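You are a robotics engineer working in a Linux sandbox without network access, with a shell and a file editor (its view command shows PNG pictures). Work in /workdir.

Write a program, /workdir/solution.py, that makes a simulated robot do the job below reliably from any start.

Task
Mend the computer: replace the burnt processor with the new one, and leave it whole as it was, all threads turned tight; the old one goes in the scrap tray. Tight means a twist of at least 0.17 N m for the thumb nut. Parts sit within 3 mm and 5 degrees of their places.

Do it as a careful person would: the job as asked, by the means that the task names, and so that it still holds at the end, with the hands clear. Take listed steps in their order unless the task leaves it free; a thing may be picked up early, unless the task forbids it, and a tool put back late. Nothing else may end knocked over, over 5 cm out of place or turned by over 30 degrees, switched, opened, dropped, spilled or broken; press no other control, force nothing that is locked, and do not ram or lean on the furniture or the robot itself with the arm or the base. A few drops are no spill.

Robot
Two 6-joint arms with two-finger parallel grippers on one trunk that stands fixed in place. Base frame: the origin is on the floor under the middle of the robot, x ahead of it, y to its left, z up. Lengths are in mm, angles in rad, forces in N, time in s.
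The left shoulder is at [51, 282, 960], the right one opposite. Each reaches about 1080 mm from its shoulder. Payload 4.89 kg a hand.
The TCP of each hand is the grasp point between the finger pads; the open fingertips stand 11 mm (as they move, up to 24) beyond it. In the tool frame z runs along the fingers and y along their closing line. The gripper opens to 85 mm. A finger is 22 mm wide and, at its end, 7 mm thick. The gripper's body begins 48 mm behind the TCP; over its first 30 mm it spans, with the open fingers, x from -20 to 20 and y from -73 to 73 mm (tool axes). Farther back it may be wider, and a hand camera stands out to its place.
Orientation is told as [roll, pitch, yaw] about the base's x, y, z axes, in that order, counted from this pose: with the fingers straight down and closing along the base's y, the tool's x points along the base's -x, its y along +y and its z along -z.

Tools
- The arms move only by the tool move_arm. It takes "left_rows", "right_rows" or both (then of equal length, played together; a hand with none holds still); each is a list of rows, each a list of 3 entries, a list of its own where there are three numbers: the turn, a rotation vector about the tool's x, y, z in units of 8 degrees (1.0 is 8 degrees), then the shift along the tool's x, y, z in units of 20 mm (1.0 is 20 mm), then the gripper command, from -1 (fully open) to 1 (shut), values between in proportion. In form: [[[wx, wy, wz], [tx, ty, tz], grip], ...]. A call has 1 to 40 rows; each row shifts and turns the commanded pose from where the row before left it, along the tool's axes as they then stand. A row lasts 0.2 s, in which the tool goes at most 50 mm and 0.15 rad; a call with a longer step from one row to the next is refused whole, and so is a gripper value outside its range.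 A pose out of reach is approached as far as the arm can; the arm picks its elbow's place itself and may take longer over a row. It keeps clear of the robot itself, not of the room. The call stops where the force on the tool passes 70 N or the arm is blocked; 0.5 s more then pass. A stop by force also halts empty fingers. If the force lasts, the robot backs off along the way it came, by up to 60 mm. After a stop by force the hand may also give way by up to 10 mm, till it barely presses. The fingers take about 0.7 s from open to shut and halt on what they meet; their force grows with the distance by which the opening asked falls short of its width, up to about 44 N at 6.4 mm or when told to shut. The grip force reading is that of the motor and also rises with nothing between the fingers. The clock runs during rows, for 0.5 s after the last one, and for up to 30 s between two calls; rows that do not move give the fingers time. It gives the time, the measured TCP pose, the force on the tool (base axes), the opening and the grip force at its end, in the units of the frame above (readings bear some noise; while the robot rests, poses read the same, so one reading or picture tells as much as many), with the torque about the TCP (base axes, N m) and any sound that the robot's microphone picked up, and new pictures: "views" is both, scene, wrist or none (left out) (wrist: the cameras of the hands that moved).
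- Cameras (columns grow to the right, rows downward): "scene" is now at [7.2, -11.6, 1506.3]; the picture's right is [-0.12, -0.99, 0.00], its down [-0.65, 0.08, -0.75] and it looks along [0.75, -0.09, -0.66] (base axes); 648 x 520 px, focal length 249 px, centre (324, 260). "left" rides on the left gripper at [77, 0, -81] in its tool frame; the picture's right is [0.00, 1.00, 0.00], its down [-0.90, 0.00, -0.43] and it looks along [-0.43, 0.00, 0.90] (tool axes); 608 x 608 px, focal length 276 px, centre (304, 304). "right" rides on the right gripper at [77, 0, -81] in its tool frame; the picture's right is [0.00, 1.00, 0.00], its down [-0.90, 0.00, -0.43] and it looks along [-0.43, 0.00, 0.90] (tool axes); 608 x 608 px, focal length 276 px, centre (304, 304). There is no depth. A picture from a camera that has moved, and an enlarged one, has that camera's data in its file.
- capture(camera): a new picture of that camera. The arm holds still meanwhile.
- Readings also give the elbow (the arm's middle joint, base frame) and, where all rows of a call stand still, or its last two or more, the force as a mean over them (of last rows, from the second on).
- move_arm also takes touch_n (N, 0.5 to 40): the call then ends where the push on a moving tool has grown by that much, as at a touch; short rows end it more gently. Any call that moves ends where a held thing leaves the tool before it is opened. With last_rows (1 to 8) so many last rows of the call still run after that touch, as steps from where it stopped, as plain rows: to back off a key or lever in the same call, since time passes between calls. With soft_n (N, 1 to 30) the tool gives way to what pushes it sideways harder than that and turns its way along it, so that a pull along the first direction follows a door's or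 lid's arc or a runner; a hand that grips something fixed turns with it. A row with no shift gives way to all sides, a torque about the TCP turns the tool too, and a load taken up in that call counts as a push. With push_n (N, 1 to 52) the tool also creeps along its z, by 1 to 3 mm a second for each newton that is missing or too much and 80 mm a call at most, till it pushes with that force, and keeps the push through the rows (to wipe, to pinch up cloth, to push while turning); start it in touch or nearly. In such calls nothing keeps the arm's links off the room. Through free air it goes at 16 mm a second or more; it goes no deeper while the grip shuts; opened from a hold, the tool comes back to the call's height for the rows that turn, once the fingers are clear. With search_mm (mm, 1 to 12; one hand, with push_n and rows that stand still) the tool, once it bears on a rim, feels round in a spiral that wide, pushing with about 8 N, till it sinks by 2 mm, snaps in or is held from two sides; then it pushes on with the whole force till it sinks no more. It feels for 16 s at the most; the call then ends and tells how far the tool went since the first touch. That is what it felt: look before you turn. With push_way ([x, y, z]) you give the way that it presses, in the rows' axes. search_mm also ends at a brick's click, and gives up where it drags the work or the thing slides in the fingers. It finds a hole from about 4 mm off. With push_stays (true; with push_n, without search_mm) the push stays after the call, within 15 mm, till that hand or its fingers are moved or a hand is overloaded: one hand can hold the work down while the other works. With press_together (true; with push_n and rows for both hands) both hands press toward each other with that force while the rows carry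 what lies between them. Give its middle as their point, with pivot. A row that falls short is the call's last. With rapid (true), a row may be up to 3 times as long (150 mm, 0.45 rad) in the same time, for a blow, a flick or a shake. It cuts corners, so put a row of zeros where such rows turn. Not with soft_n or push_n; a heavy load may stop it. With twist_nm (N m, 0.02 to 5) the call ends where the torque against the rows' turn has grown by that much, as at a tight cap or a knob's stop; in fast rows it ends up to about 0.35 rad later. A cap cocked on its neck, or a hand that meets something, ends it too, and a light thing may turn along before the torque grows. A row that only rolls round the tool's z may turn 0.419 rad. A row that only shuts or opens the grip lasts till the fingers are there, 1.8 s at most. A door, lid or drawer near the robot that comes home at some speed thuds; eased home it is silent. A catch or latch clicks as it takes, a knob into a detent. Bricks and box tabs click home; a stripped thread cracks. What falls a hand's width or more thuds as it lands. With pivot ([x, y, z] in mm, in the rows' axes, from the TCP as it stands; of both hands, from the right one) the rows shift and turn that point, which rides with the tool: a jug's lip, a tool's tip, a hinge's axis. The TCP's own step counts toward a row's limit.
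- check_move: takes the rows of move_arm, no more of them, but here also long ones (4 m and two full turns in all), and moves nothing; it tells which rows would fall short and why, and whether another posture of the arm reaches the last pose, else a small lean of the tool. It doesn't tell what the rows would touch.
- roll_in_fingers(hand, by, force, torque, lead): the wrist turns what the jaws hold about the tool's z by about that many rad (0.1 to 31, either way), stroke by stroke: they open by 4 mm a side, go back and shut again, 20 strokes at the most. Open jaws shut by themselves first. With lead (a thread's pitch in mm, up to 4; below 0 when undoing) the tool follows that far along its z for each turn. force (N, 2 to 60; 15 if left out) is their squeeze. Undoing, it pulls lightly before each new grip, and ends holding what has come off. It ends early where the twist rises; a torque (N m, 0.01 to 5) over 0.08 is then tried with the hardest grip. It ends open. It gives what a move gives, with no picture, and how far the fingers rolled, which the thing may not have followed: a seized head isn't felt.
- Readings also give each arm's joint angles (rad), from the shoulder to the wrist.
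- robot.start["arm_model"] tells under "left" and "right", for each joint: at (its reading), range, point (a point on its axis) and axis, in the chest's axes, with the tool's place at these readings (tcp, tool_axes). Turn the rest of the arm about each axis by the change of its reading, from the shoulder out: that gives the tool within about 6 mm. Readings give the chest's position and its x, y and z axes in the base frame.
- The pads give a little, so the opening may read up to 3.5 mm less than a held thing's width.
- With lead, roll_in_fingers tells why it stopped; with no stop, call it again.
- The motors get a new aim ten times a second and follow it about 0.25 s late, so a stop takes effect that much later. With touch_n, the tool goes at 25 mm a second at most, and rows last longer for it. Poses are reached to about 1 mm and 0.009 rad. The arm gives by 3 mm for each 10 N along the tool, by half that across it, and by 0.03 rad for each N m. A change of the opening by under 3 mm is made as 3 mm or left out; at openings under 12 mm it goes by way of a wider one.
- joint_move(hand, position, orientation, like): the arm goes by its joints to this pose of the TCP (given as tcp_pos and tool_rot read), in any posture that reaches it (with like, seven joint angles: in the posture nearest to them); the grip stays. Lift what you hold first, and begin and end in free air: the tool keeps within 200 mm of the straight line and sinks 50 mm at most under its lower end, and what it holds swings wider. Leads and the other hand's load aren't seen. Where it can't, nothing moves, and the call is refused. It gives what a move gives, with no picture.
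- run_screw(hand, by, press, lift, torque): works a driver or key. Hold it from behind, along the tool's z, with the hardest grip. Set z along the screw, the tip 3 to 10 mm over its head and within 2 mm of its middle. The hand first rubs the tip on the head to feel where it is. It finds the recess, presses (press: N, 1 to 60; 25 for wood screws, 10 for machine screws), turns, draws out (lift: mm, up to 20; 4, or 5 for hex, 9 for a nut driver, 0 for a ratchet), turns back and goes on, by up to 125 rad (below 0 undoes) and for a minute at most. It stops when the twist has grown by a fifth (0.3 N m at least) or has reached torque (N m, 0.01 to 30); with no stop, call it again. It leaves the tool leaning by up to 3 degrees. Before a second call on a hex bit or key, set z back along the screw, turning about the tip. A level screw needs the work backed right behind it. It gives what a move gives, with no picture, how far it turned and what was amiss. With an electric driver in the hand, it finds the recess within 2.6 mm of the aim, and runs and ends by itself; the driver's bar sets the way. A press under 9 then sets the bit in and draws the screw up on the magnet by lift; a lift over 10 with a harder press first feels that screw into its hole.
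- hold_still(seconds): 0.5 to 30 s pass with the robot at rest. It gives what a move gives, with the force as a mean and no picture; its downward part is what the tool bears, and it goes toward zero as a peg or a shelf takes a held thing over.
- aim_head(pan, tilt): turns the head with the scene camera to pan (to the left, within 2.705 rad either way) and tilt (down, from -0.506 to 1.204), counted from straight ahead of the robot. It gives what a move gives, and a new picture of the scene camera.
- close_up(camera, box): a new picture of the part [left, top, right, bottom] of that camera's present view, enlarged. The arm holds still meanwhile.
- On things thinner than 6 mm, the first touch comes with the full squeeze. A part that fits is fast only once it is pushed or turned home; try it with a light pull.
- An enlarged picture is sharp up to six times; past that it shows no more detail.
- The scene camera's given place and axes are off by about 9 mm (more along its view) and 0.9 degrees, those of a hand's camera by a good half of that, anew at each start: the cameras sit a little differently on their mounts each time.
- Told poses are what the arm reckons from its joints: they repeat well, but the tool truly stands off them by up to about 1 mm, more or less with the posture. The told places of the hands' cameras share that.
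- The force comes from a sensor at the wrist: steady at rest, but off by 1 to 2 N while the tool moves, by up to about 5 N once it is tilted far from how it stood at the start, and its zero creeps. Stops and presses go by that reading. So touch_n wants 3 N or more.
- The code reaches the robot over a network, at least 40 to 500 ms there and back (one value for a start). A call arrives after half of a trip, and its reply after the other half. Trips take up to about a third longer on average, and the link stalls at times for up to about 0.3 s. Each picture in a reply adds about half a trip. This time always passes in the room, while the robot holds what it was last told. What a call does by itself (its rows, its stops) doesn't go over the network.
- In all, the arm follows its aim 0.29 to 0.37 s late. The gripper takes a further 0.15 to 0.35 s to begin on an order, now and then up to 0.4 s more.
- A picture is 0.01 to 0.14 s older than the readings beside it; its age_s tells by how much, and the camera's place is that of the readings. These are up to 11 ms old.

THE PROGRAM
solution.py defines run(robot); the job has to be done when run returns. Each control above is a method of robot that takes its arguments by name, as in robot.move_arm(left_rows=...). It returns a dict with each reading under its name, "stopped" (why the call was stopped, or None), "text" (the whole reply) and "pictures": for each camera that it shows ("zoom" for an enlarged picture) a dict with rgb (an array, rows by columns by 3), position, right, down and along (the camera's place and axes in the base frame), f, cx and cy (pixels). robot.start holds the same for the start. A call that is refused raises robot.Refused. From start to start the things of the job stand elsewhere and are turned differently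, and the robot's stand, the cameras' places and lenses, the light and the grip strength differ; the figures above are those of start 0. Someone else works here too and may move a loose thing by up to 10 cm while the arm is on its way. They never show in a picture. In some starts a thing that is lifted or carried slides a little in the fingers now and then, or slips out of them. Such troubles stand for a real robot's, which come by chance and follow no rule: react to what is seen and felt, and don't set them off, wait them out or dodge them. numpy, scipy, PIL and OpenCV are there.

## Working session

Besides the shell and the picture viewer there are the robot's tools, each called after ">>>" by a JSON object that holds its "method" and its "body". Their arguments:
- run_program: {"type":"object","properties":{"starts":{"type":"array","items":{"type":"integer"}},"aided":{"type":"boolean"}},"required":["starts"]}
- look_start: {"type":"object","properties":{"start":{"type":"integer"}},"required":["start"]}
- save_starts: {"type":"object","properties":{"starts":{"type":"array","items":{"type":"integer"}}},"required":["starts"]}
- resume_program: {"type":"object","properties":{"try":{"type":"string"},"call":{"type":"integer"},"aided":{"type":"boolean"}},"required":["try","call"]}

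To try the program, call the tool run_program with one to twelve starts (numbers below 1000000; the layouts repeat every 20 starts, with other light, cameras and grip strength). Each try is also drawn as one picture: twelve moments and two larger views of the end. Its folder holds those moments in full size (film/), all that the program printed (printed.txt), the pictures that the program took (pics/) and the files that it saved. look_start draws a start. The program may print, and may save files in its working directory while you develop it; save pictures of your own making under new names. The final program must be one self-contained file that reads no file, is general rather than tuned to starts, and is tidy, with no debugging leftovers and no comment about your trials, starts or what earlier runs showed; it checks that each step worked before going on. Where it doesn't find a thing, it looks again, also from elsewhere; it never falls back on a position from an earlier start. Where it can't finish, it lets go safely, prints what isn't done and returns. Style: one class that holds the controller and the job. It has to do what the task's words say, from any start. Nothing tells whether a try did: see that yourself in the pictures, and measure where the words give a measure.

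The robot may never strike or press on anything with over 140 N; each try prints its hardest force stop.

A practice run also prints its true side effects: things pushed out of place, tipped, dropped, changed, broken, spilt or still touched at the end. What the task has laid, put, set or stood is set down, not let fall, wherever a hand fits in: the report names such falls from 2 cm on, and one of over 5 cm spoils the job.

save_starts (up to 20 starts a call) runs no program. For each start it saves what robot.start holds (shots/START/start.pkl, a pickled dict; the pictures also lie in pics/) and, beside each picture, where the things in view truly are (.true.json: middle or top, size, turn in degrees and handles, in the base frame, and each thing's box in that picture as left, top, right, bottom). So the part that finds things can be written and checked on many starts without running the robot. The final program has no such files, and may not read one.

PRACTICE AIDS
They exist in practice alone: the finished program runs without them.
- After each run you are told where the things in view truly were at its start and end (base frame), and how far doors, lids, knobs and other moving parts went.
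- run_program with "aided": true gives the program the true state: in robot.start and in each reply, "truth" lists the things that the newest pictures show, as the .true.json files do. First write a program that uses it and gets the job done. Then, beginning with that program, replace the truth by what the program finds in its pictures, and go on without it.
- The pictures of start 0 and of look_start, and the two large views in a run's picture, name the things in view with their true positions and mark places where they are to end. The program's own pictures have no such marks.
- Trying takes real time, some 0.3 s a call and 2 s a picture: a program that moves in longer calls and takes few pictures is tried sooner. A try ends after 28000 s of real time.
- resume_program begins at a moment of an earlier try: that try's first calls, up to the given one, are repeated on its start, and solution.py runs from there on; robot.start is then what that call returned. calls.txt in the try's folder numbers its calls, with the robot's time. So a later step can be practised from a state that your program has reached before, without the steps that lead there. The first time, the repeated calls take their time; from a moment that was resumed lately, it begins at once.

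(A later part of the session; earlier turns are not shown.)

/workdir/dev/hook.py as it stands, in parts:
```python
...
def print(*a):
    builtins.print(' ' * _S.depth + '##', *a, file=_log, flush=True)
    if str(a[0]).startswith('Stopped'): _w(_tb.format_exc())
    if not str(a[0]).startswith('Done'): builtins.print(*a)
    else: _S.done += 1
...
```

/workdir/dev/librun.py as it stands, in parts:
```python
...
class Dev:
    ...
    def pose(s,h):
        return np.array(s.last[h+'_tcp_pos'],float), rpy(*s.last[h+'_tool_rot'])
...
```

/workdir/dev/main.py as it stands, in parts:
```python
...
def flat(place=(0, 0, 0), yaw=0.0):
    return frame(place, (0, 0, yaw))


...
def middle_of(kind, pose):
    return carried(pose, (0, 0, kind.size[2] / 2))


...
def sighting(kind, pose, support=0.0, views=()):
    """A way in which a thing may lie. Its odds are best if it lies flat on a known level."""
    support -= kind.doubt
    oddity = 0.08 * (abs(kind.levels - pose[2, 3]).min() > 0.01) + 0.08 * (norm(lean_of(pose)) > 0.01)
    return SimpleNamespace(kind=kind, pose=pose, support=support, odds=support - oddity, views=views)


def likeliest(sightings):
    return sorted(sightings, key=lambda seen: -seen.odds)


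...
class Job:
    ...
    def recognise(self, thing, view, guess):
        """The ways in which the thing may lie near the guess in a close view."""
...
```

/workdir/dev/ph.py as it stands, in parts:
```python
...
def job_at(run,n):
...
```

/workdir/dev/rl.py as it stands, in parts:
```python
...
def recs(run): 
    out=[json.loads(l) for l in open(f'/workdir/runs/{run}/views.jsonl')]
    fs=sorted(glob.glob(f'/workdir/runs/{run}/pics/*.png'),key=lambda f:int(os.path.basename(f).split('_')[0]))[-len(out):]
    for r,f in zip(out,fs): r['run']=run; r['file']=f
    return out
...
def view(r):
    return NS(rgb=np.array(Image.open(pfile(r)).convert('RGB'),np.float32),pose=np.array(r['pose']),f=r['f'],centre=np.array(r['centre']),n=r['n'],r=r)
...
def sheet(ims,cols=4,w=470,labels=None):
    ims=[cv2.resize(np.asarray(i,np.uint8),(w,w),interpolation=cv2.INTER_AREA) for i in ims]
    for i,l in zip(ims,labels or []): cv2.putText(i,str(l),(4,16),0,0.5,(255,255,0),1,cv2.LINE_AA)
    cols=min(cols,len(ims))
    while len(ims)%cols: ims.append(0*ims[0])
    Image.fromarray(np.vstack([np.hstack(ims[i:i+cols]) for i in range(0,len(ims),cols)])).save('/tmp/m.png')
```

```bash
cd /workdir; python3 - <<'EOF'
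exec(open('/workdir/dev/rl.py').read())
R=[r for r in recs('030_start55') if 256<r['n']<500]
print([(r['n'],r['what'][:3]) for r in R])
R=[r for r in R if r['what']=='capture'][:4]+[r for r in R if r['what']=='close_up'][:12]
sheet([view(r).rgb for r in R],4,380,[r['n'] for r in R])
EOF
```

```text
[(258, 'clo'), (260, 'clo'), (262, 'clo'), (264, 'clo'), (266, 'clo'), (268, 'cap'), (270, 'cap'), (272, 'cap'), (274, 'cap'), (276, 'cap'), (278, 'cap'), (280, 'cap'), (282, 'clo'), (284, 'clo'), (286, 'clo'), (288, 'clo'), (290, 'clo'), (292, 'cap'), (294, 'clo'), (296, 'cap'), (298, 'clo'), (300, 'clo'), (302, 'clo'), (304, 'clo'), (306, 'clo'), (308, 'clo'), (311, 'clo'), (313, 'clo'), (315, 'clo'), (317, 'clo'), (319, 'clo'), (321, 'clo'), (324, 'cap'), (326, 'clo'), (328, 'clo'), (330, 'clo'), (332, 'clo'), (334, 'clo'), (336, 'clo'), (338, 'cap'), (340, 'clo'), (342, 'clo'), (345, 'clo'), (347, 'clo'), (349, 'clo'), (351, 'clo'), (353, 'clo'), (355, 'clo'), (358, 'clo'), (361, 'clo'), (364, 'cap'), (366, 'cap'), (368, 'clo'), (370, 'clo'), (372, 'clo'), (374, 'clo'), (376, 'clo'), (378, 'clo'), (380, 'clo'), (382, 'clo'), (384, 'clo'), (386, 'clo'), (389, 'cap'), (391, 'cap'), (393, 'cap'), (396, 'cap'), (398, 'cap'), (400, 'cap'), (402, 'cap'), (404, 'cap'), (406, 'cap'), (408, 'cap'), (410, 'cap'), (412, 'clo'), (414, 'cap'), (416, 'cap'), (418, 'clo'), (420, 'cap'), (422, 'cap'), (424, 'cap'), (426, 'clo'), (428, 'clo'), (430, 'clo'), (432, 'clo'), (435, 'clo'), (437, 'cap'), (439, 'cap'), (441, 'cap'), (444, 'cap'), (446, 'cap'), (448, 'cap'), (450, 'cap'), (452, 'cap'), (454, 'cap'), (456, 'cap'), (458, 'cap'), (460, 'clo'), (462, 'clo'), (464, 'clo'), (466, 'clo'), (468, 'clo'), (470, 'cap'), (472, 'clo'), (474, 'clo'), (476, 'clo'), (478, 'clo'), (481, 'clo'), (487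, 'clo'), (489, 'clo'), (491, 'clo'), (493, 'clo'), (495, 'clo'), (497, 'clo'), (499, 'clo')]
```

View /tmp/m.png

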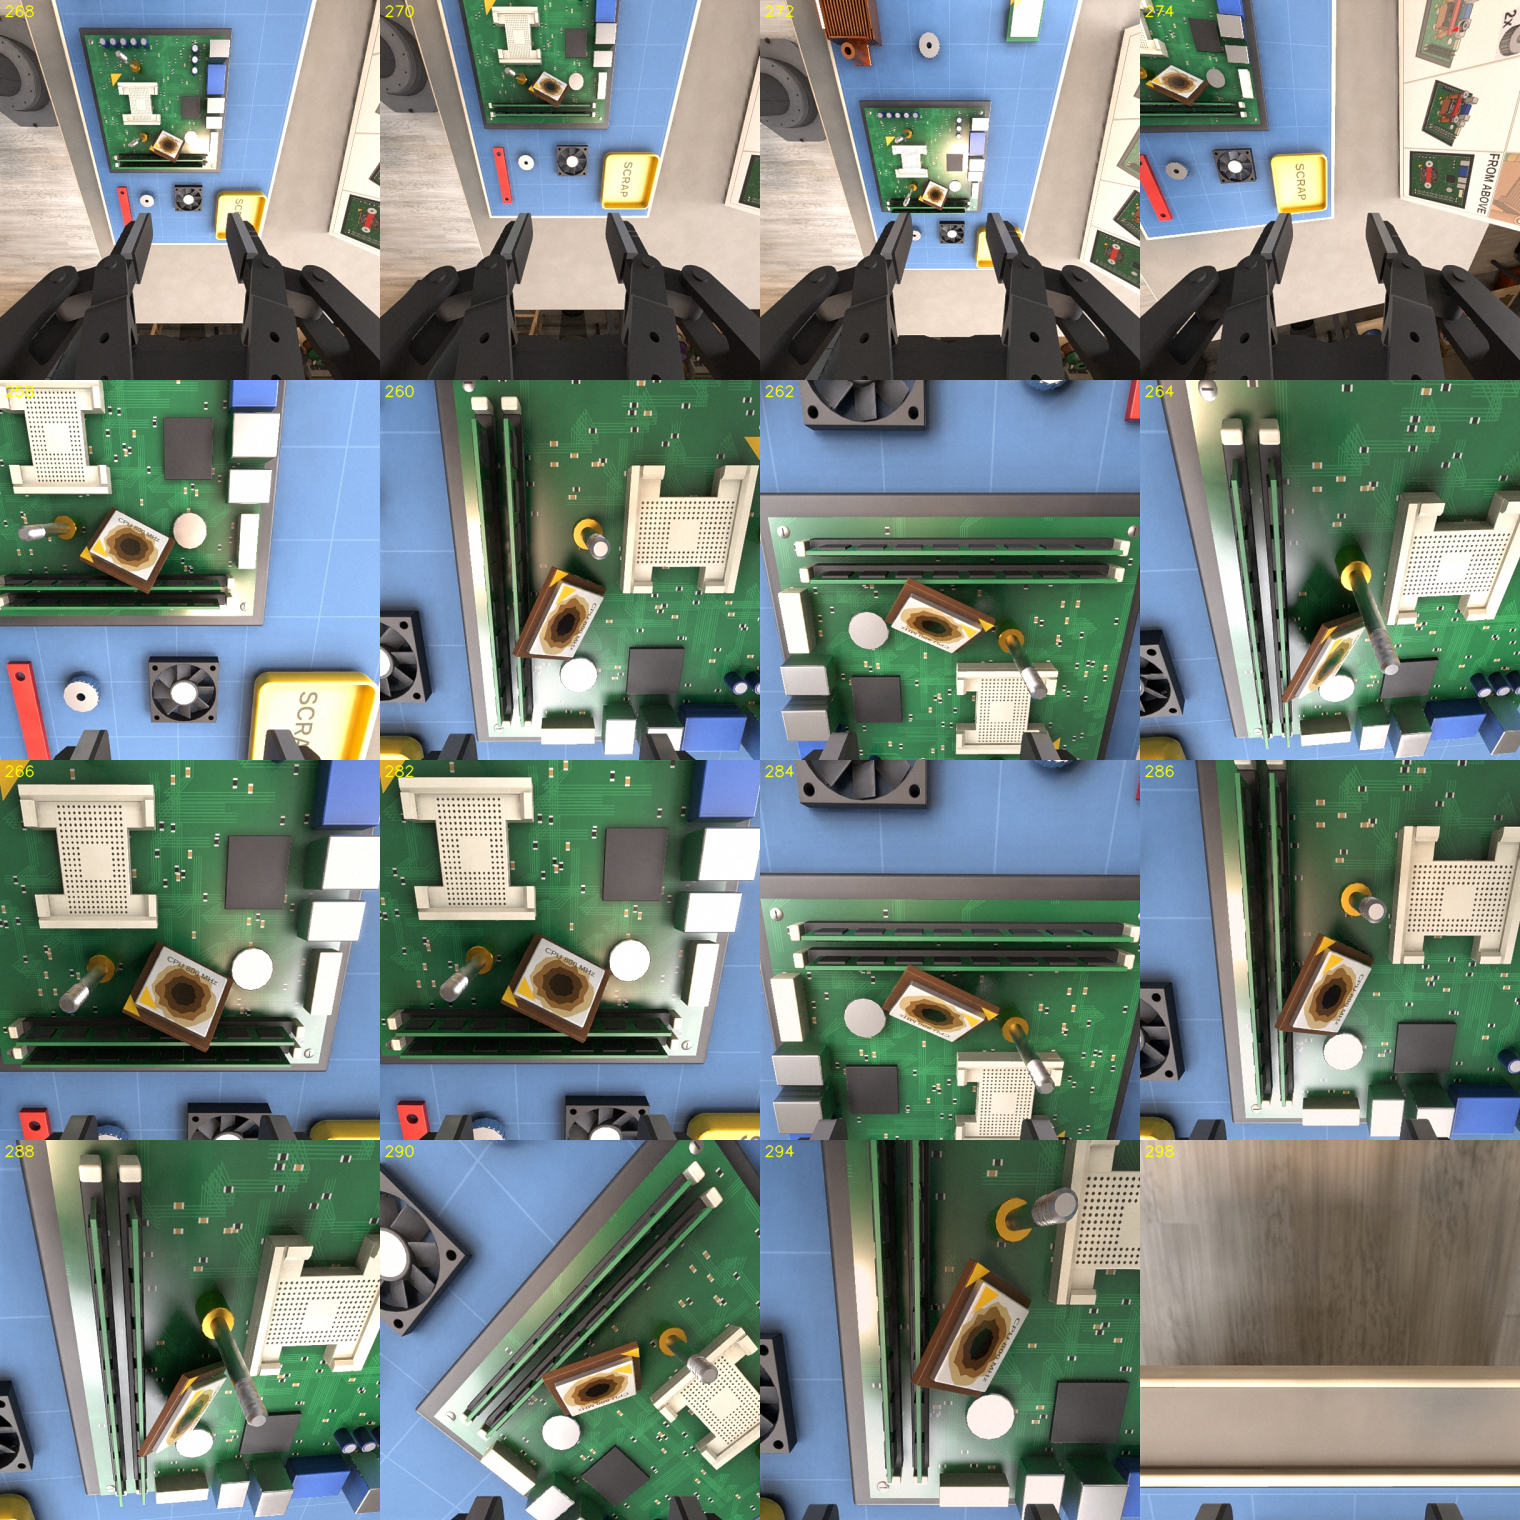

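```bash
cd /workdir; cat > dev/lean.py <<'EOF'
"""benchmark: single close views of leaning chips"""
exec(open('/workdir/dev/ph.py').read().split("if __name__=='__main__':\n    S")[0])
from multiprocessing import Pool
def cases():
    out=[]
    for run in sorted(os.listdir('/workdir/runs')):
        if run[:3] not in ('025','026','030','031','032','033'): continue
        per={}
        for r in recs(run):
            if r['caller']!='inspect' or not r['kind'].startswith('chip') or r['org'] is None: continue
            for t in r['truth']:
                if 'processor' in t['name'] and 'centre' in t and 8<float(t['tilt'])<172:
                    c=np.array(t['centre'])-r['org']; c[2]=np.mean(t['foot_top_z'])-749
                    g=np.array(r['guess'])
                    if norm(c[:2]-g[:2,3])<42 and norm(np.array(r['where'])[:3,3]-c)>70: per.setdefault((t['name'][:3],round(c[0]/4),round(c[1]/4)),[]).append((run,r['n'],t['name'],c,float(t['tilt'])))
        for v in per.values(): out+=v[:(12 if 40<v[0][4]<140 else 3)]
    return out
def one(case):
    run,n,name,c,tilt=case
    r=rec(run,n); j=job_at(run,n); th=j.new if 'new' in name else j.burnt; th.fallen=True; th.kind=M.CHIP
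    g=np.array(r['guess']); g=M.flat((*g[:2,3],50),0.3)
    t0=time.time(); v=view(r); found=M.likeliest(j.recognise(th,v,M.sighting(M.CHIP,g)))
    def good(s):
        b=s.pose@s.kind.body
        return norm(M.middle_of(s.kind,s.pose)-c)<10 and abs(np.degrees(np.arccos(b[2,2]))-tilt)<13
    return '%s %d t%d %s %s %.0fs'%(run,n,tilt,''.join('+' if good(s) else '-' for s in found) or '.',[(tw(s.pose).round().astype(int).tolist(),round(float(s.odds),2)) for s in found[:1]],time.time()-t0),any(map(good,found)),bool(found) and good(found[0]),sum(not good(s) for s in found)
if __name__=='__main__':
    C=cases()
    with Pool(2) as p: res=p.map(one,C,1)
    if '-v' in sys.argv:
        for r in res: print(r[0])
    print(len(res),'any',sum(r[1] for r in res),'first',sum(r[2] for r in res),'wrong',sum(r[3] for r in res))
EOF
export OMP_NUM_THREADS=1 OPENBLAS_NUM_THREADS=1; time python3 dev/lean.py -v
```

```text
025_start20 252 t64 - [([-26, -67, 6, 23, 8, -4], 0.48)] 3s
025_start20 254 t64 . [] 3s
025_start20 256 t64 . [] 4s
025_start20 258 t64 . [] 4s
025_start20 261 t64 + [([-21, -67, 33, -64, -1, 1], 0.79)] 3s
025_start27 260 t22 + [([-24, -9, 18, -5, 16, 7], 0.75)] 1s
025_start27 263 t22 -- [([-24, -7, 16, 0, 0, 2], 0.76)] 1s
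025_start27 274 t22 + [([-26, -9, 20, -4, 18, 6], 0.79)] 1s
025_start27 313 t13 + [([77, -111, 0, 0, 0, 48], 0.76)] 1s
025_start27 315 t13 - [([78, -114, -10, 0, 0, 52], 0.81)] 0s
025_start32 325 t19 +- [([-6, 58, 21, 2, -17, -2], 0.74)] 1s
025_start32 328 t19 + [([-6, 57, 22, -2, -17, -3], 0.76)] 1s
026_start20 267 t166 -++ [([-22, -37, 16, 0, 0, 62], 0.73)] 4s
026_start20 269 t166 ++ [([-22, -38, 18, 6, 14, -26], 0.72)] 4s
026_start20 281 t166 +++ [([-22, -36, 19, 5, 12, -26], 0.72)] 4s
026_start20 340 t166 +++ [([-39, -44, 18, 8, 13, 58], 0.71)] 4s
026_start20 354 t166 +++ [([-39, -43, 19, 6, 11, 58], 0.71)] 4s
026_start20 369 t166 +++ [([-39, -43, 19, 6, 12, 58], 0.7)] 4s
026_start20 396 t165 +++ [([-36, -36, 19, 6, 12, 59], 0.72)] 4s
026_start20 411 t165 +++ [([-35, -37, 18, 8, 13, -31], 0.71)] 4s
026_start20 430 t166 - [([-35, -38, 16, 0, 0, -28], 0.83)] 1s
026_start20 432 t166 +++ [([-35, -39, 18, 7, 13, -27], 0.7)] 4s
026_start26 278 t138 +++ [([48, -130, 10, -40, -8, 11], 0.71)] 4s
026_start26 280 t138 . [] 4s
026_start32 269 t25 ++- [([40, -118, 2, 17, -4, 64], 0.74)] 4s
026_start32 271 t25 + [([40, -118, 9, 21, -8, -25], 0.84)] 1s
026_start32 284 t25 + [([40, -118, 9, 22, -10, 65], 0.83)] 1s
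026_start32 351 t24 -- [([41, -124, -11, 16, -5, -25], 0.76)] 2s
026_start32 353 t24 + [([39, -118, 9, 21, -7, -24], 0.84)] 1s
026_start32 377 t20 + [([39, -119, 5, 15, -2, -22], 0.84)] 1s
026_start32 442 t19 + [([-31, 39, 23, -17, 5, -10], 0.84)] 1s
026_start32 451 t19 +-- [([-32, 37, 24, -8, 3, -11], 0.68)] 4s
026_start32 453 t19 + [([-29, 39, 20, -16, 3, -10], 0.75)] 2s
026_start32 496 t22 -- [([-23, 13, 13, 1, 16, -6], 0.71)] 5s
026_start32 498 t22 --- [([-19, 18, 5, 3, 16, -7], 0.72)] 3s
026_start36 294 t166 +++ [([-4, -42, 19, -1, -14, -2], 0.72)] 4s
026_start36 296 t166 --+ [([-6, -43, 24, 0, 0, -2], 0.73)] 4s
026_start36 308 t166 +++ [([-4, -42, 19, -1, -14, -2], 0.72)] 4s
026_start36 364 t168 +++ [([-7, -37, 16, 0, 0, -1], 0.73)] 4s
026_start36 366 t168 + [([-9, -38, 24, 0, 0, -3], 0.79)] 1s
026_start36 375 t168 + [([-7, -40, 16, 0, 0, -3], 0.74)] 1s
026_start36 413 t169 ++- [([-11, -35, 24, 0, 0, -3], 0.73)] 4s
026_start36 415 t169 + [([-10, -36, 16, 0, 0, -4], 0.78)] 1s
026_start36 424 t169 + [([-10, -34, 16, 0, 0, -2], 0.77)] 1s
030_start40 258 t9 +- [([-47, -18, 28, -8, -4, -4], 0.81)] 2s
030_start42 263 t45 + [([50, -154, 15, 0, -41, 1], 0.68)] 3s
030_start42 265 t45 +- [([49, -155, 14, 0, -50, 0], 0.72)] 4s
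030_start50 260 t31 . [] 4s
030_start50 262 t31 + [([50, -104, 9, 28, 3, 10], 0.84)] 1s
030_start52 272 t151 +++ [([64, -105, 6, 2, 30, -5], 0.72)] 4s
030_start52 274 t151 +++ [([64, -103, 5, 3, 30, -5], 0.72)] 4s
030_start55 258 t47 - [([-25, -54, 16, 0, 0, -28], 0.69)] 4s
030_start55 260 t47 . [] 4s
030_start55 262 t47 . [] 4s
030_start55 264 t47 - [([-13, -62, 49, 0, 0, 0], 0.56)] 4s
030_start55 266 t47 . [] 5s
030_start55 282 t47 . [] 4s
030_start55 284 t47 . [] 4s
030_start55 286 t47 . [] 4s
030_start55 288 t47 . [] 4s
030_start55 290 t47 + [([-22, -51, 25, -39, 15, -28], 0.46)] 4s
030_start55 294 t47 . [] 4s
030_start55 460 t47 - [([5, -65, 56, -83, 8, 5], 0.65)] 3s
63 any 40 first 38 wrong 25/workdir/dev/lean.py:25: RuntimeWarning: invalid value encountered in arccos
  return norm(M.middle_of(s.kind,s.pose)-c)<10 and abs(np.degrees(np.arccos(b[2,2]))-tilt)<13

real	1m33.653s
user	3m3.624s
sys	0m0.311s
```

```bash
cd /workdir; ls; ls dev; wc -l dev/main.py; diff dev/main.py dev/main_028.py && echo same
```

```text
__pycache__
dev
pics
runs
shots
solution.py
start0
a1.py
a2.py
a3.py
a4.py
a5.py
a6.py
a7.py
a8.py
a9.py
b1.py
b2.py
b3.py
b4.py
b5.py
c1.py
c2.py
c3.py
c4.py
common.py
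ctx.py
data.py
dims.py
drop.py
e1.py
e10.py
e2.py
e3.py
e4.py
e5.py
e6.py
e7.py
e8.py
e9.py
ev.py
hook.py
ins.py
lean.py
lib.py
librun.py
main.py
main_025.py
main_026b.py
main_028.py
main_v1.py
main_v2.py
main_v3.py
mk.py
mk.sh
mont.py
off.py
oldstate.py
ph.py
reg.py
rl.py
s_cool.py
s_scrap.py
show.py
slips.py
t1.py
t2.py
t3.py
x1.py
x2.py
1583 dev/main.py
same
```

```bash
cd /workdir; sed -n 1,560p dev/main.py
```

```text
"""Replace the burnt processor of the computer that lies on the blue work mat.

Poses are 4x4 matrices in the mat's frame: the origin is in its middle, z points up from its
top, lengths are in mm. A part's frame lies in the middle of its underside. A hand's frame is
its tool frame turned so that z points up, and y along the closing line, when the fingers hang.
"""
from itertools import product
from types import SimpleNamespace

import cv2
import numpy as np
from numpy.lib.stride_tricks import sliding_window_view
from numpy.linalg import inv, norm
from scipy.ndimage import gaussian_filter1d
from scipy.optimize import least_squares
from scipy.spatial.distance import cdist
from scipy.spatial.transform import Rotation


def frame(place=(0, 0, 0), turn=(0, 0, 0)):
    pose = np.eye(4)
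    pose[:3, :3] = Rotation.from_rotvec(turn).as_matrix()
    pose[:3, 3] = place
    return pose


def flat(place=(0, 0, 0), yaw=0.0):
    return frame(place, (0, 0, yaw))


def raised(pose, height):
    return frame((0, 0, height)) @ pose


def carried(pose, points):
    return np.asarray(points, float) @ pose[:3, :3].T + pose[:3, 3]


def twist_of(pose):
    return np.r_[pose[:3, 3], Rotation.from_matrix(pose[:3, :3]).as_rotvec()]


def lean_of(pose):
    """The rotation vector that tips the vertical onto the pose's z axis."""
    axis = np.cross((0, 0, 1), pose[:3, 2])
    return axis / max(norm(axis), 1e-9) * np.arctan2(norm(axis), pose[2, 2])


def yaw_of(pose):
    upright = frame(turn=-lean_of(pose)) @ pose
    return np.arctan2(upright[1, 0], upright[0, 0])


def wrapped(angle, period=2 * np.pi):
    return (angle + period / 2) % period - period / 2


def middle_of(kind, pose):
    return carried(pose, (0, 0, kind.size[2] / 2))


def first(option):
    return option[0]


def rim(points, normals, z, wall):
    """The edge of a level face at these points and, where it has a wall, the foot of that.

    A row holds a point, the direction of the edge, and the normals of the two faces that meet
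    there, each as long as its face is wide.
    """
    faces = [(z, (0, 0, 10))] + [(z - wall, (0, 0, -10))] * bool(wall)
    return [((x, y, height), (-ny, nx, 0), face, (wall * nx, wall * ny, 0) if wall else face)
            for height, face in faces for (x, y), (nx, ny) in zip(points, normals)]


def edge(normal, offset, ends, z, wall=0.0):
    nx, ny = normal
    along = np.linspace(*ends, max(2, int(min(abs(ends[1] - ends[0]) / 1.5, 40))))
    points = [(nx * offset + abs(ny) * s, ny * offset + abs(nx) * s) for s in along]
    return rim(points, [normal] * len(along), z, wall)


def oblong(half_x, half_y, z, wall=0.0, at=(0, 0), corner=1.5):
    rows = []
    for sign in (-1, 1):
        rows += edge((sign, 0), half_x + sign * at[0],
                     (at[1] - half_y + corner, at[1] + half_y - corner), z, wall)
        rows += edge((0, sign), half_y + sign * at[1],
                     (at[0] - half_x + corner, at[0] + half_x - corner), z, wall)
    return rows


def circle(count):
    angles = np.linspace(0, 2 * np.pi, count, endpoint=False)
    return np.c_[np.cos(angles), np.sin(angles)]


def ring(radius, z, wall=0.0, at=(0, 0)):
    normals = circle(int(10 + 3 * radius))
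    return rim(at + radius * normals, normals, z, wall)


def collar(radius, z, wall):
    """A round edge that shows only where its wall does."""
    return [(point, way, side, side) for point, way, _, side in ring(radius, z, wall) if point[2] == z]


def posts(corners, low, high):
    """The upright edges of a prism whose corners are given counter-clockwise."""
    sides = np.roll(corners, -1, 0) - corners
    normals = np.c_[sides[:, 1], -sides[:, 0], np.zeros(len(sides))]
    return [((*corner, z), (0, 0, 1), normals[k - 1], normals[k])
            for k, corner in enumerate(corners) for z in np.arange(low + 1, high - 0.5, 1.3)]


def beneath(rows):
    """The same edges on a face that looks down."""
    return list(np.array(rows) * ((1, 1, 1), (1, 1, 1), (1, 1, -1), (1, 1, -1)))


def shape(name, size, period, edges, levels=(0,), body=np.eye(4), doubt=0.0, **details):
    return SimpleNamespace(name=name, size=np.array(size, float), period=period, body=body, doubt=doubt,
                           edges=np.array(edges, float), levels=np.array(levels), **details)


def piece(name, size, period, edges, level, rests=(), **details):
    return shape(name, size, period, edges, (0, CIRCUIT_BOARD, level) + rests, level=level, **details)


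def lying(kind, turn, period, more_edges, thickness=None, **details):
    """The shape of a part that has fallen over by this turn; body is the part's pose in it."""
    upright = np.r_[kind.size[:2], (thickness or kind.size[2]) / 2]
    half = abs(frame(turn=turn)[:3, :3]) @ upright
    body = frame((0, 0, half[2]), turn) @ flat((0, 0, -upright[2]))
    edges = np.array(list(kind.edges) + more_edges) @ body[:3, :3].T
    edges[:, 0] += body[:3, 3]
    return shape(kind.name, half * (1, 1, 2), period, edges, kind.levels, body, level=0, entry=0,
                 **details)


def item(name, *kinds):
    return SimpleNamespace(name=name, kinds=kinds, kind=kinds[0], pose=None, home=None,
                           fallen=False, views=[], missed=[])


def sighting(kind, pose, support=0.0, views=()):
    """A way in which a thing may lie. Its odds are best if it lies flat on a known level."""
    support -= kind.doubt
    oddity = 0.08 * (abs(kind.levels - pose[2, 3]).min() > 0.01) + 0.08 * (norm(lean_of(pose)) > 0.01)
    return SimpleNamespace(kind=kind, pose=pose, support=support, odds=support - oddity, views=views)


def likeliest(sightings):
    return sorted(sightings, key=lambda seen: -seen.odds)


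MAT = np.array([155.0, 270.0])    # half size of the blue field
GRID = 50                         # spacing of the lines printed on it
TRAY_FLOOR = 4.0
CIRCUIT_BOARD = 16.0              # height of its top
RAILS = 8.0                       # height of the rails under the new processor
STUD = 42.0                       # from the middle of the socket
STUD_TOP = 85.0
SQUARE = np.array([(1, 1), (-1, 1), (-1, -1), (1, -1)])

# The parts. size: half width, half length and height. period: the turn after which a part looks
# the same. level: the height of its underside in the computer. tip: how high over its underside
# the fingertips grip it. entry: how far over its level it has to be lifted to come clear.
NUT = piece('nut', (12.3, 12.3, 14.7), 0, ring(12.3, 14.7, 10) + ring(3.3, 14.7),
            level=74.7, tip=5.3, entry=10.5)
BAR = piece('bar', (8, 52, 6), np.pi,
            oblong(7.95, 51.85, 6, 5) + ring(3.7, 6, at=(0, STUD)) + ring(3.7, 6, at=(0, -STUD)),
            level=68.7, tip=0.3, entry=16.5)
FAN = piece('fan', (25, 25, 12), np.pi / 2,
            oblong(24.95, 24.95, 12, 12) + ring(23.65, 12) + ring(9, 11.6)
            + sum((ring(2.1, 12, at=at) for at in 20.5 * SQUARE), []),
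            level=55.8, tip=6.3, entry=6.0)
COOLER = piece('cooler', (28, 50, 38.2), np.pi,
               sum((ring(7.5, 38.2, at=(0, s * STUD)) + ring(3.55, 38.2, at=(0, s * STUD))
                    + edge((s, 0), 27.45, (-19, 19), 31.2) + edge((0, s), 26.9, (-19, 19), 31.2)
                    for s in (-1, 1)), []),
               level=30.3, tip=11.0, entry=55.0)
CHIP = piece('chip', (20, 20, 6), np.pi / 2, oblong(20, 20, 1.9, 1.7) + oblong(16.4, 16.4, 6),
             level=24.2, rests=(TRAY_FLOOR, RAILS), tip=-2.7, entry=7.0)
TRAY = shape('tray', (42.5, 50, 22), np.pi,
             oblong(42.5, 50, 22, corner=13) + oblong(39.5, 47, 22, corner=10))
SOCKET = shape('socket', (25, 48, 28.2), np.pi,
               sum((edge((0, s), 25, (-24, 24), 28.2) + edge((s, 0), 25, (13, 24), 28.2)
                    + edge((s, 0), 25, (-24, -13), 28.2) + ring(5.9, 30.1, at=(0, s * STUD))
                    for s in (-1, 1)), []))
BOARD = shape('board', (120, 105, 16), 2 * np.pi,
              oblong(95, 95, 6.4, at=(25, -10)) + oblong(85, 85, 16.4, at=(25, -10))
              + oblong(13, 14, 18.4, at=(68, -4)) + ring(10, 19.4, at=(69, -44)))

# How parts may lie after a fall. righting: the turn that brings them back toward upright.
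# inset: where along their y the fingertips grip them for it, if the hand has to lean far over.
# doubt: taken off the support of an outline so plain that other things have much of it too.
SIDEWAYS, ROLLED = (-np.pi / 2, 0, 0), (0, np.pi / 2, 0)
OVER, QUARTER = (np.pi, 0, 0), (np.pi / 2, 0, 0)
NECK = collar(7, -0.2, 4.9) + beneath(ring(3.3, -0.2))
KNURL = posts(12.4 * circle(80), 4.7, 14.7) + posts(7 * circle(40), 0, 4)
STRUTS = beneath(ring(23.65, 0) + ring(10.4, 0.5) + sum((ring(2.1, 0, at=at) for at in 20.5 * SQUARE), []))
FLANK = sum((edge((s, 0), 27.8, (-19, 19), 30.5, 30.5) + posts((0, s * STUD) + 7.45 * circle(48), 12, 38)
             for s in (-1, 1)), posts(SQUARE * (27.8, 28.1), 0, 26))
NUTS = (NUT,
        lying(NUT, SIDEWAYS, 2 * np.pi, NECK + KNURL, tip=1.0, righting=QUARTER, inset=-0.5, doubt=0.07),
        lying(NUT, OVER, 0, NECK + collar(7, 4.7, 4.9), tip=1.0, righting=QUARTER, inset=-5.5))
FANS = (FAN,
        lying(FAN, SIDEWAYS, 2 * np.pi, posts(24.95 * SQUARE, 0, 12),
              tip=14.0, righting=QUARTER, inset=1.0, doubt=0.12),
        lying(FAN, OVER, np.pi / 2, STRUTS, tip=1.0, righting=QUARTER, inset=-8.0))
CHIPS = (CHIP, lying(CHIP, OVER, np.pi / 2, [], tip=-0.5, righting=(1.85, 0, 0), inset=2.0, doubt=0.12))
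BARS = (BAR, lying(BAR, ROLLED, 2 * np.pi, posts(SQUARE * (7.95, 51.85), 1, 6),
                   tip=10.5, righting=(0, -0.65, 0), inset=None, doubt=0.12))
COOLERS = (COOLER, lying(COOLER, ROLLED, 2 * np.pi, FLANK, 30.5,
                         tip=41.0, righting=(0, -0.75, 0), inset=None))
STEEP = 1.0                       # rad that the hand leans to turn a part over

# What stands up from the mainboard, whose frame lies under the socket: middle, half size, top.
BOARD_BLOCKS = (((25, -10), (95, 95), 17), ((25, -78), (76, 11), 47), ((100, 5), (11, 70), 48),
                ((-12, 66), (29, 5), 30), ((72, 49), (5, 16), 30),
                ((0, 19), (25, 6), 28), ((0, -19), (25, 6), 28),
                ((0, STUD), (4, 4), STUD_TOP), ((0, -STUD), (4, 4), STUD_TOP))
# Points on the yellow corner of the processor, and on the yellow mark beside the socket.
MARKS = {'chip': ((-18.2, 18.2, 2), (-14, 14, 6), (-13, 13.5, 6)),
         'socket': ((-31, 32, 16), (-30, 33, 16), (-32, 31, 16))}
PITCH = 1.0                       # of the studs' thread
TIGHT = 0.17                      # N m that the task asks of a nut
TWIST = 0.27                      # N m that it is given
PULL = 8.0                        # N that lift any part, but not the computer
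SPREAD = 11.0                     # by how much the fingers open wider than a part
TRIES = 16

SIDES = {'left': 1, 'right': -1}
TOOL_AXES = np.array([-1, 1, -1])    # signs that take a hand's axes to its tool's
WRIST_RANGE = 2.8
FINEST_STEP = np.array([0.65, 0.65, 0.65, 0.006, 0.006, 0.006])
LEVEL_AXES, UPRIGHT_AXES, ALL_AXES = (0, 1, 5), (0, 1, 2, 5), range(6)
# Where the left hand looks at the grid from; the right one mirrors it: place, lean and yaw.
STANCES = (((-40, 150, 185), (0, 0), 0), ((-40, 150, 175), (0, 0), 1.1),
           ((-40, 150, 170), (0, 0), 2.2), ((-60, 40, 150), (0, 0), 1.6),
           ((-70, -150, 160), (0, 0), 0.8), ((-80, -60, 150), (0, 0), -1.2),
           ((-80, 130, 165), (0, 0), -2.2), ((-90, 190, 135), (0, 0), -1.4),
           ((-70, 160, 150), (0, -0.45), -0.3), ((-60, 190, 160), (0.35, 0), 0),
           ((10, 150, 170), (-0.25, -0.25), 0.3))


class Job:
    """The controller of both arms, and the repair done with it."""

    def __init__(self, robot):
        self.robot = robot
        self.state = robot.start
        self.hand = 'right'
        self.aim = {hand: self.told(hand) for hand in SIDES}
        self.opening = dict.fromkeys(SIDES, 85.0)
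        self.base = {hand: np.eye(4) for hand in SIDES}
        self.lens = {hand: self.view_of(robot.start['pictures'][hand]) for hand in SIDES}
        self.mount = {hand: inv(self.aim[hand]) @ self.lens[hand].pose for hand in SIDES}
        self.sight = {}
        self.load, self.hold = None, None
        self.overviews, self.stands = [], []
        self.board, self.tray = item('mainboard', BOARD), item('scrap tray', TRAY)
        self.new, self.burnt = item('new processor', *CHIPS), item('burnt processor', *CHIPS)
        self.nuts = [item('first nut', *NUTS), item('second nut', *NUTS)]
        self.stack = [item('cooler', *COOLERS), item('fan', *FANS), item('clamp bar', *BARS)] + self.nuts
        self.parts = [self.new, self.burnt] + self.stack
        self.things = [self.board, self.tray] + self.parts
        self.seat = np.eye(4)

    # ---------------------------------------------------------------- moving

    def told(self, hand):
        """The hand's pose in the base frame, as its arm reckons it."""
        turn = Rotation.from_euler('xyz', self.state[hand + '_tool_rot']).as_rotvec()
        return frame(self.state[hand + '_tcp_pos'], turn)

    def where(self):
        return self.base[self.hand] @ self.told(self.hand)

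    def aimed(self):
        return self.base[self.hand] @ self.aim[self.hand]

    def posture(self, hand, pose):
        """The mm of reach left at a pose, and how far the last joint is from its middle."""
        told = inv(self.base[hand]) @ pose
        wrist = carried(told, (0, 0, 242)) - (60, 420 * SIDES[hand], 960)
        heading = (np.arctan2(wrist[1], wrist[0])
                   + SIDES[hand] * np.arcsin(133.3 / max(norm(wrist[:2]), 134)))
        across = np.array([-np.sin(heading), np.cos(heading), 0])
        outward = np.cross(across, told[:3, 2])
        outward /= norm(outward)
        stretch = wrist - across * (wrist @ across) - 99.7 * outward
        headroom = carried(pose, (0, 0, 242))[2] - 99.7 * outward[2] - 150
        return min(817 - norm(stretch), headroom), np.arctan2(-outward @ told[:3, 1], outward @ told[:3, 0])

    def spare(self, hand, pose):
        """How well a hand reaches a pose and the air over it, in mm; below zero it does not."""
        reach, winding = self.posture(hand, raised(pose, 45))
        return min(reach - 2, 400 * (WRIST_RANGE + 0.1 - abs(winding)))

    @staticmethod
    def strain(spare):
        """What it costs to work with so little reach to spare."""
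        return np.interp(spare, (0, 12, 50), (30, 14, 0))

    def effort(self, hand, pose):
        """What it costs to change to this hand and to roll its wrist to a pose."""
        now = self.base[hand] @ self.aim[hand]
        return 2.5 * abs(self.posture(hand, pose)[1] - self.posture(hand, now)[1]) + 8 * (hand != self.hand)

    def wound(self, hand, pose, winding):
        return pose @ flat(yaw=winding - self.posture(hand, pose)[1])

    def row(self, step=np.zeros(6)):
        shift, turn = step[:3] * TOOL_AXES / 20, step[3:] * TOOL_AXES / np.radians(8)
        return [turn.tolist(), shift.tolist(), 1 - 2 * self.opening[self.hand] / 85]

    def play(self, rows, **limits):
        """Run rows; gives why they were stopped, or ''. Notes a load that has left the fingers."""
        self.state = self.robot.move_arm(**{self.hand + '_rows': rows}, **limits)
        stop = self.state['stopped'] or ('out of reach' * ('out of reach' in self.state['text']))
        if self.load and 'left the tool' in stop:
            self.state = self.robot.move_arm(**{self.hand + '_rows': [self.row()]})
        if self.load and self.gap() < 1.2 * self.load.kind.size[0] - 1:
            print('The', self.load.name, 'has slipped out of the fingers.')
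            self.load.fallen = True
            self.release()
            return 'slipped'
        return stop

    def follow(self, path, **limits):
        hand = self.hand
        path = [inv(self.base[hand]) @ pose for pose in path]
        for done in range(0, len(path), 40):
            poses = [self.aim[hand]] + path[done:done + 40]
            stop = self.play([self.row(twist_of(inv(a) @ b)) for a, b in zip(poses, poses[1:])],
                             **limits)
            self.aim[hand] = self.told(hand) if stop else poses[-1]
            if "row's line" in stop:
                way = (poses[-1] - poses[0])[:3, 3]
                share = (self.told(hand) - poses[0])[:3, 3] @ way / (way @ way)
                self.aim[hand] = frame(share * way) @ poses[0]
            if stop:
                return stop
        return ''

    def between(self, start, goal, step):
        """Poses on the straight way, with the wrist turning the way that its range allows."""
        turn = yaw_of(goal) - yaw_of(start)
        winding = self.posture(self.hand, goal)[1] - self.posture(self.hand, start)[1]
        turn = winding + wrapped(turn - winding)
        shift, tipping = (goal - start)[:3, 3], lean_of(goal) - lean_of(start)
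        count = int(max(norm(shift) / step, (abs(turn) + norm(tipping)) / 0.14)) + 1
        return [frame(start[:3, 3] + share * shift, lean_of(start) + share * tipping)
                @ flat(yaw=yaw_of(start) + share * turn) for share in np.linspace(0, 1, count + 1)]

    def line(self, goal, step=30, **limits):
        return self.follow(self.between(self.aimed(), goal, step)[1:], **limits)

    def anchor(self):
        """Take the arm's reading as its aim, where they differ by more than its finest step."""
        aim, told = self.aim[self.hand], self.told(self.hand)
        error = np.r_[(told - aim)[:3, 3], twist_of(told @ inv(aim))[3:]]
        shift, turn = np.split(error * (abs(error) > FINEST_STEP), 2)
        self.aim[self.hand] = frame(aim[:3, 3] + shift, turn) @ frame(turn=twist_of(aim)[3:])

    def line_up(self, goal):
        """Come exactly over a goal, a little lower than the hand is now."""
        self.anchor()
        self.line(raised(goal, self.aimed()[2, 3] - goal[2, 3] - 3), 3, touch_n=6)

    def lower(self, goal, force=4.0):
        """Go gently down till the goal or a touch; gives the height left."""
        for _ in range(2):
            before = self.where()[2, 3]
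            stop = self.line(goal, 2.5, touch_n=force)
            left = self.where()[2, 3] - goal[2, 3]
            if not stop or left < 5 or before - self.where()[2, 3] < 2:
                break
        return left

    def roll(self, angle, **limits):
        count = int(abs(angle) / 0.4) + 1
        start = self.aim[self.hand]
        stop = self.play([self.row(np.r_[np.zeros(5), angle / count])] * count, **limits)
        self.aim[self.hand] = self.told(self.hand) if stop else start @ flat(yaw=angle)
        return stop

    def wind(self, winding, **limits):
        return self.roll(winding - self.posture(self.hand, self.aimed())[1], **limits)

    def fingers(self, opening):
        self.opening[self.hand] = min(opening, 85.0)
        self.play([self.row()])

    def gap(self):
        return self.state[self.hand + '_opening']

    @staticmethod
    def fingertips(opening):
        """How far the fingertips stand beyond the TCP."""
        return np.interp(opening, (0, 24, 40, 56, 70, 85), (23.9, 23.7, 22.6, 19.7, 16.1, 11))

    def hand_points(self, opening):
        """Points on the underside of the fingers, the gripper's body and the camera."""
        half, tip = opening / 2, -self.fingertips(opening)
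        corners = np.array([(11, half, tip), (11, half + 7, tip), (11, half + 13, tip + 20),
                            (18, half + 30, tip + 45), (24, 73, 48), (30, 36, 48), (30, 0, 48),
                            (45, 40, 110), (60, 40, 260)])
        profile = np.linspace(corners[:-1], corners[1:], 3, endpoint=False).reshape(-1, 3)
        faces = [profile * (x, y, 1) for x in np.linspace(-1, 1, 5) for y in (-1, 1)]
        return np.concatenate(faces + [list(product((-60, -97), (-20, 0, 20), [58]))])

    @staticmethod
    def hull(kind, heights=(0, 1)):
        """Points on the underside and the top of the box round a part."""
        across = (np.linspace(-half, half, 2 + int(half / 4)) for half in kind.size[:2])
        return np.array(list(product(*across, kind.size[2] * np.array(heights))))

    def distances(self, points, *but):
        """For each obstacle and point: the level distance between them, and the height over it."""
        boxes = [(flat(), (0, 0), 0)] + [(pose, CHIP.size[:2], RAILS) for pose in self.stands]
        for thing in self.things:
            if thing.pose is None or any(thing is other for other in (self.load, *but)):
                continue
            if thing is self.board:
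                boxes += [(thing.pose @ flat((*at, 0)), half, top) for at, half, top in BOARD_BLOCKS]
            else:
                footing = flat((*thing.pose[:2, 3], 0), yaw_of(thing.pose))
                extent = abs(carried(inv(footing) @ thing.pose, self.hull(thing.kind))).max(0)
                boxes.append((footing, extent[:2], extent[2]))
        outside = np.array([abs(carried(inv(pose), points)[..., :2]) - half for pose, half, _ in boxes])
        return (norm(np.maximum(outside, 0), axis=-1) + np.minimum(outside.max(-1), 0),
                np.array([points[..., 2] - top for _, _, top in boxes]))

    def crowding(self, pose, thing):
        """How many obstacles the hand, open for the thing, comes near; those it meets count more."""
        points = carried(pose, self.hand_points(2 * thing.kind.size[0] + SPREAD))
        level, over = self.distances(points, thing)
        gaps = np.maximum(level, 3 * (over + 4)).min(1)
        sunk = max(-4 - points[:, 2].min(), 0) / 3
        return np.interp(gaps, (-6, -1, 1, 6), (4, 3, 1, 0)).sum() + sunk

    def lift_needed(self, poses, floor):
        """How much higher each pose has to be for the hand and its load to pass over everything."""
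        points = self.hand_points(self.gap())
        if self.load:
            points = np.r_[points, carried(self.hold, self.hull(self.load.kind))]
        points = np.array([carried(pose, points) for pose in poses])
        level, over = self.distances(points)
        lack = np.where(level < 20, 12 - over, 0).max((0, 2))
        return np.maximum(np.maximum(lack, floor - points[..., 2].min(1)), 0)

    def travel(self, goal):
        """Rise, pass over what lies between and come down to the goal; gives whether it got there."""
        self.anchor()
        path = self.between(self.aimed(), goal, 28)
        far = norm((goal - path[0])[:2, 3]) > 25 or norm(lean_of(goal) - lean_of(path[0])) > 0.5
        own = np.array([pose[2, 3] for pose in path])
        heights = own + self.lift_needed(path, 45 if far else 0)
        heights = np.minimum(np.maximum.accumulate(heights), np.maximum.accumulate(heights[::-1])[::-1])
        index = np.arange(len(path))
        heights = (heights - 22 * abs(index[:, None] - index)).max(1)
        path = [raised(pose, lift) for pose, lift in zip(path, heights - own)]
        stop = heights[0] - own[0] > 1 and self.line(path[0], 20)
        stop = stop or self.follow(path[1:])
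        if not stop and heights[-1] - own[-1] > 1:
            stop = self.line(goal, 5, touch_n=6)
        return not stop

    def withdraw(self):
        self.travel(self.base[self.hand] @ flat((540, 430 * SIDES[self.hand], 1030)))

    def use(self, hand):
        if hand != self.hand:
            self.withdraw()
            self.hand = hand

    # ---------------------------------------------------------------- seeing

    @staticmethod
    def view_of(picture):
        axes = np.column_stack([picture[key] for key in ('right', 'down', 'along')])
        return SimpleNamespace(rgb=np.asarray(picture['rgb'], np.float32), f=picture['f'],
                               centre=np.array([picture['cx'], picture['cy']], float),
                               pose=frame(picture['position'], Rotation.from_matrix(axes).as_rotvec()))

    def placed(self, picture):
        """The view in a picture by the hand in use, with the camera's pose in the mat's frame."""
        view, (before, after) = self.view_of(picture), self.sight[self.hand]
        view.told, view.pose = view.pose, before @ view.pose @ after
        return view

    def capture(self):
        return self.placed(self.robot.capture(camera=self.hand)['pictures'][self.hand])

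    def close_up(self, kind, pose, margin):
        """An enlarged picture, by the hand in use, of the place where a part should be."""
        lens = self.lens[self.hand]
        lens.pose = self.where() @ self.mount[self.hand]
        corners = list(product(*((-h - margin, h + margin) for h in kind.size[:2]), (0, kind.size[2])))
        spots = self.pixels(lens, carried(pose, corners))
        width = min(lens.rgb.shape[:2])
        side = int(np.clip(np.ptp(spots, axis=0).max(), width / 6, width))
        left, top = np.clip((spots.min(0) + spots.max(0) - side) / 2, 0, width - side).astype(int).tolist()
        reply = self.robot.close_up(camera=self.hand, box=[left, top, left + side, top + side])
        return self.placed(reply['pictures']['zoom'])

    @staticmethod
    def pixels(view, points):
        local = (points - view.pose[:3, 3]) @ view.pose[:3, :3]
        return view.centre + view.f * local[..., :2] / np.maximum(local[..., 2:], 1.0)

    @staticmethod
    def on_plane(view, pixels, z):
        rays = np.c_[(pixels - view.centre) / view.f, np.ones(len(pixels))] @ view.pose[:3, :3].T
        return view.pose[:3, 3] + rays * (z - view.pose[2, 3]) / np.minimum(rays[:, 2:], -1e-3)

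    @staticmethod
    def sample(view, pixels):
        where = (pixels.reshape(len(pixels), -1, 2) - 0.5).astype(np.float32)
        values = cv2.remap(view.rgb, where, None, cv2.INTER_LINEAR, borderMode=cv2.BORDER_REPLICATE)
        return values.reshape(pixels.shape[:-1] + (3,))

    @staticmethod
    def is_blue(rgb):
        red, green, blue = np.moveaxis(rgb, -1, 0)
        return (blue - red > 0.2 * blue) & (blue > 1.1 * green) & (blue > 50)

    @staticmethod
    def peaks(profiles, steps):
        """Where along each profile it is highest, between its samples, and how high it is there."""
        inner = profiles[:, 1:-1]
        summits = np.where((inner >= profiles[:, :-2]) & (inner > profiles[:, 2:]), inner, 0)
        index, rows = summits.argmax(1), np.arange(len(profiles))
        before, top, after = (profiles[rows, index + k] for k in range(3))
        shift = np.clip(0.5 * (before - after) / (before - 2 * top + after - 1e-9), -1, 1)
        return steps[index + 1] + shift * (steps[1] - steps[0]), summits[rows, index]

    def tint(self, view, pose, points):
        return np.median(self.sample(view, self.pixels(view, carried(pose, points))), axis=0) + 1

    @staticmethod
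    def outline(view, kind, pose):
        """The points of the edges that the camera sees, and their directions, in the part's frame."""
        to_eye = carried(inv(pose), view.pose[:3, 3]) - kind.edges[:, 0]
        along, one, other = np.einsum('nij,nj->in', kind.edges[:, 1:], to_eye) / norm(to_eye, axis=1)
        seen = ((one * other < 0) | (np.minimum(one, other) > 1.1)) & (abs(along) < 0.75)
        seen[0] |= not seen.any()
        return kind.edges[seen, 0], kind.edges[seen, 1]

    def match(self, view, kind, variants, span, cell):
        """Slide each pose variant over a level square. Gives (score, pose) pairs, best first."""
        eye, top = view.pose[:3, 3], np.median(kind.edges[kind.edges[:, 2, 2] > -1, 0, 2])
        plane = np.median([pose[2, 3] for pose in variants]) + top
        drawings = []
        for pose in variants:
            points, ways = self.outline(view, kind, pose)
```

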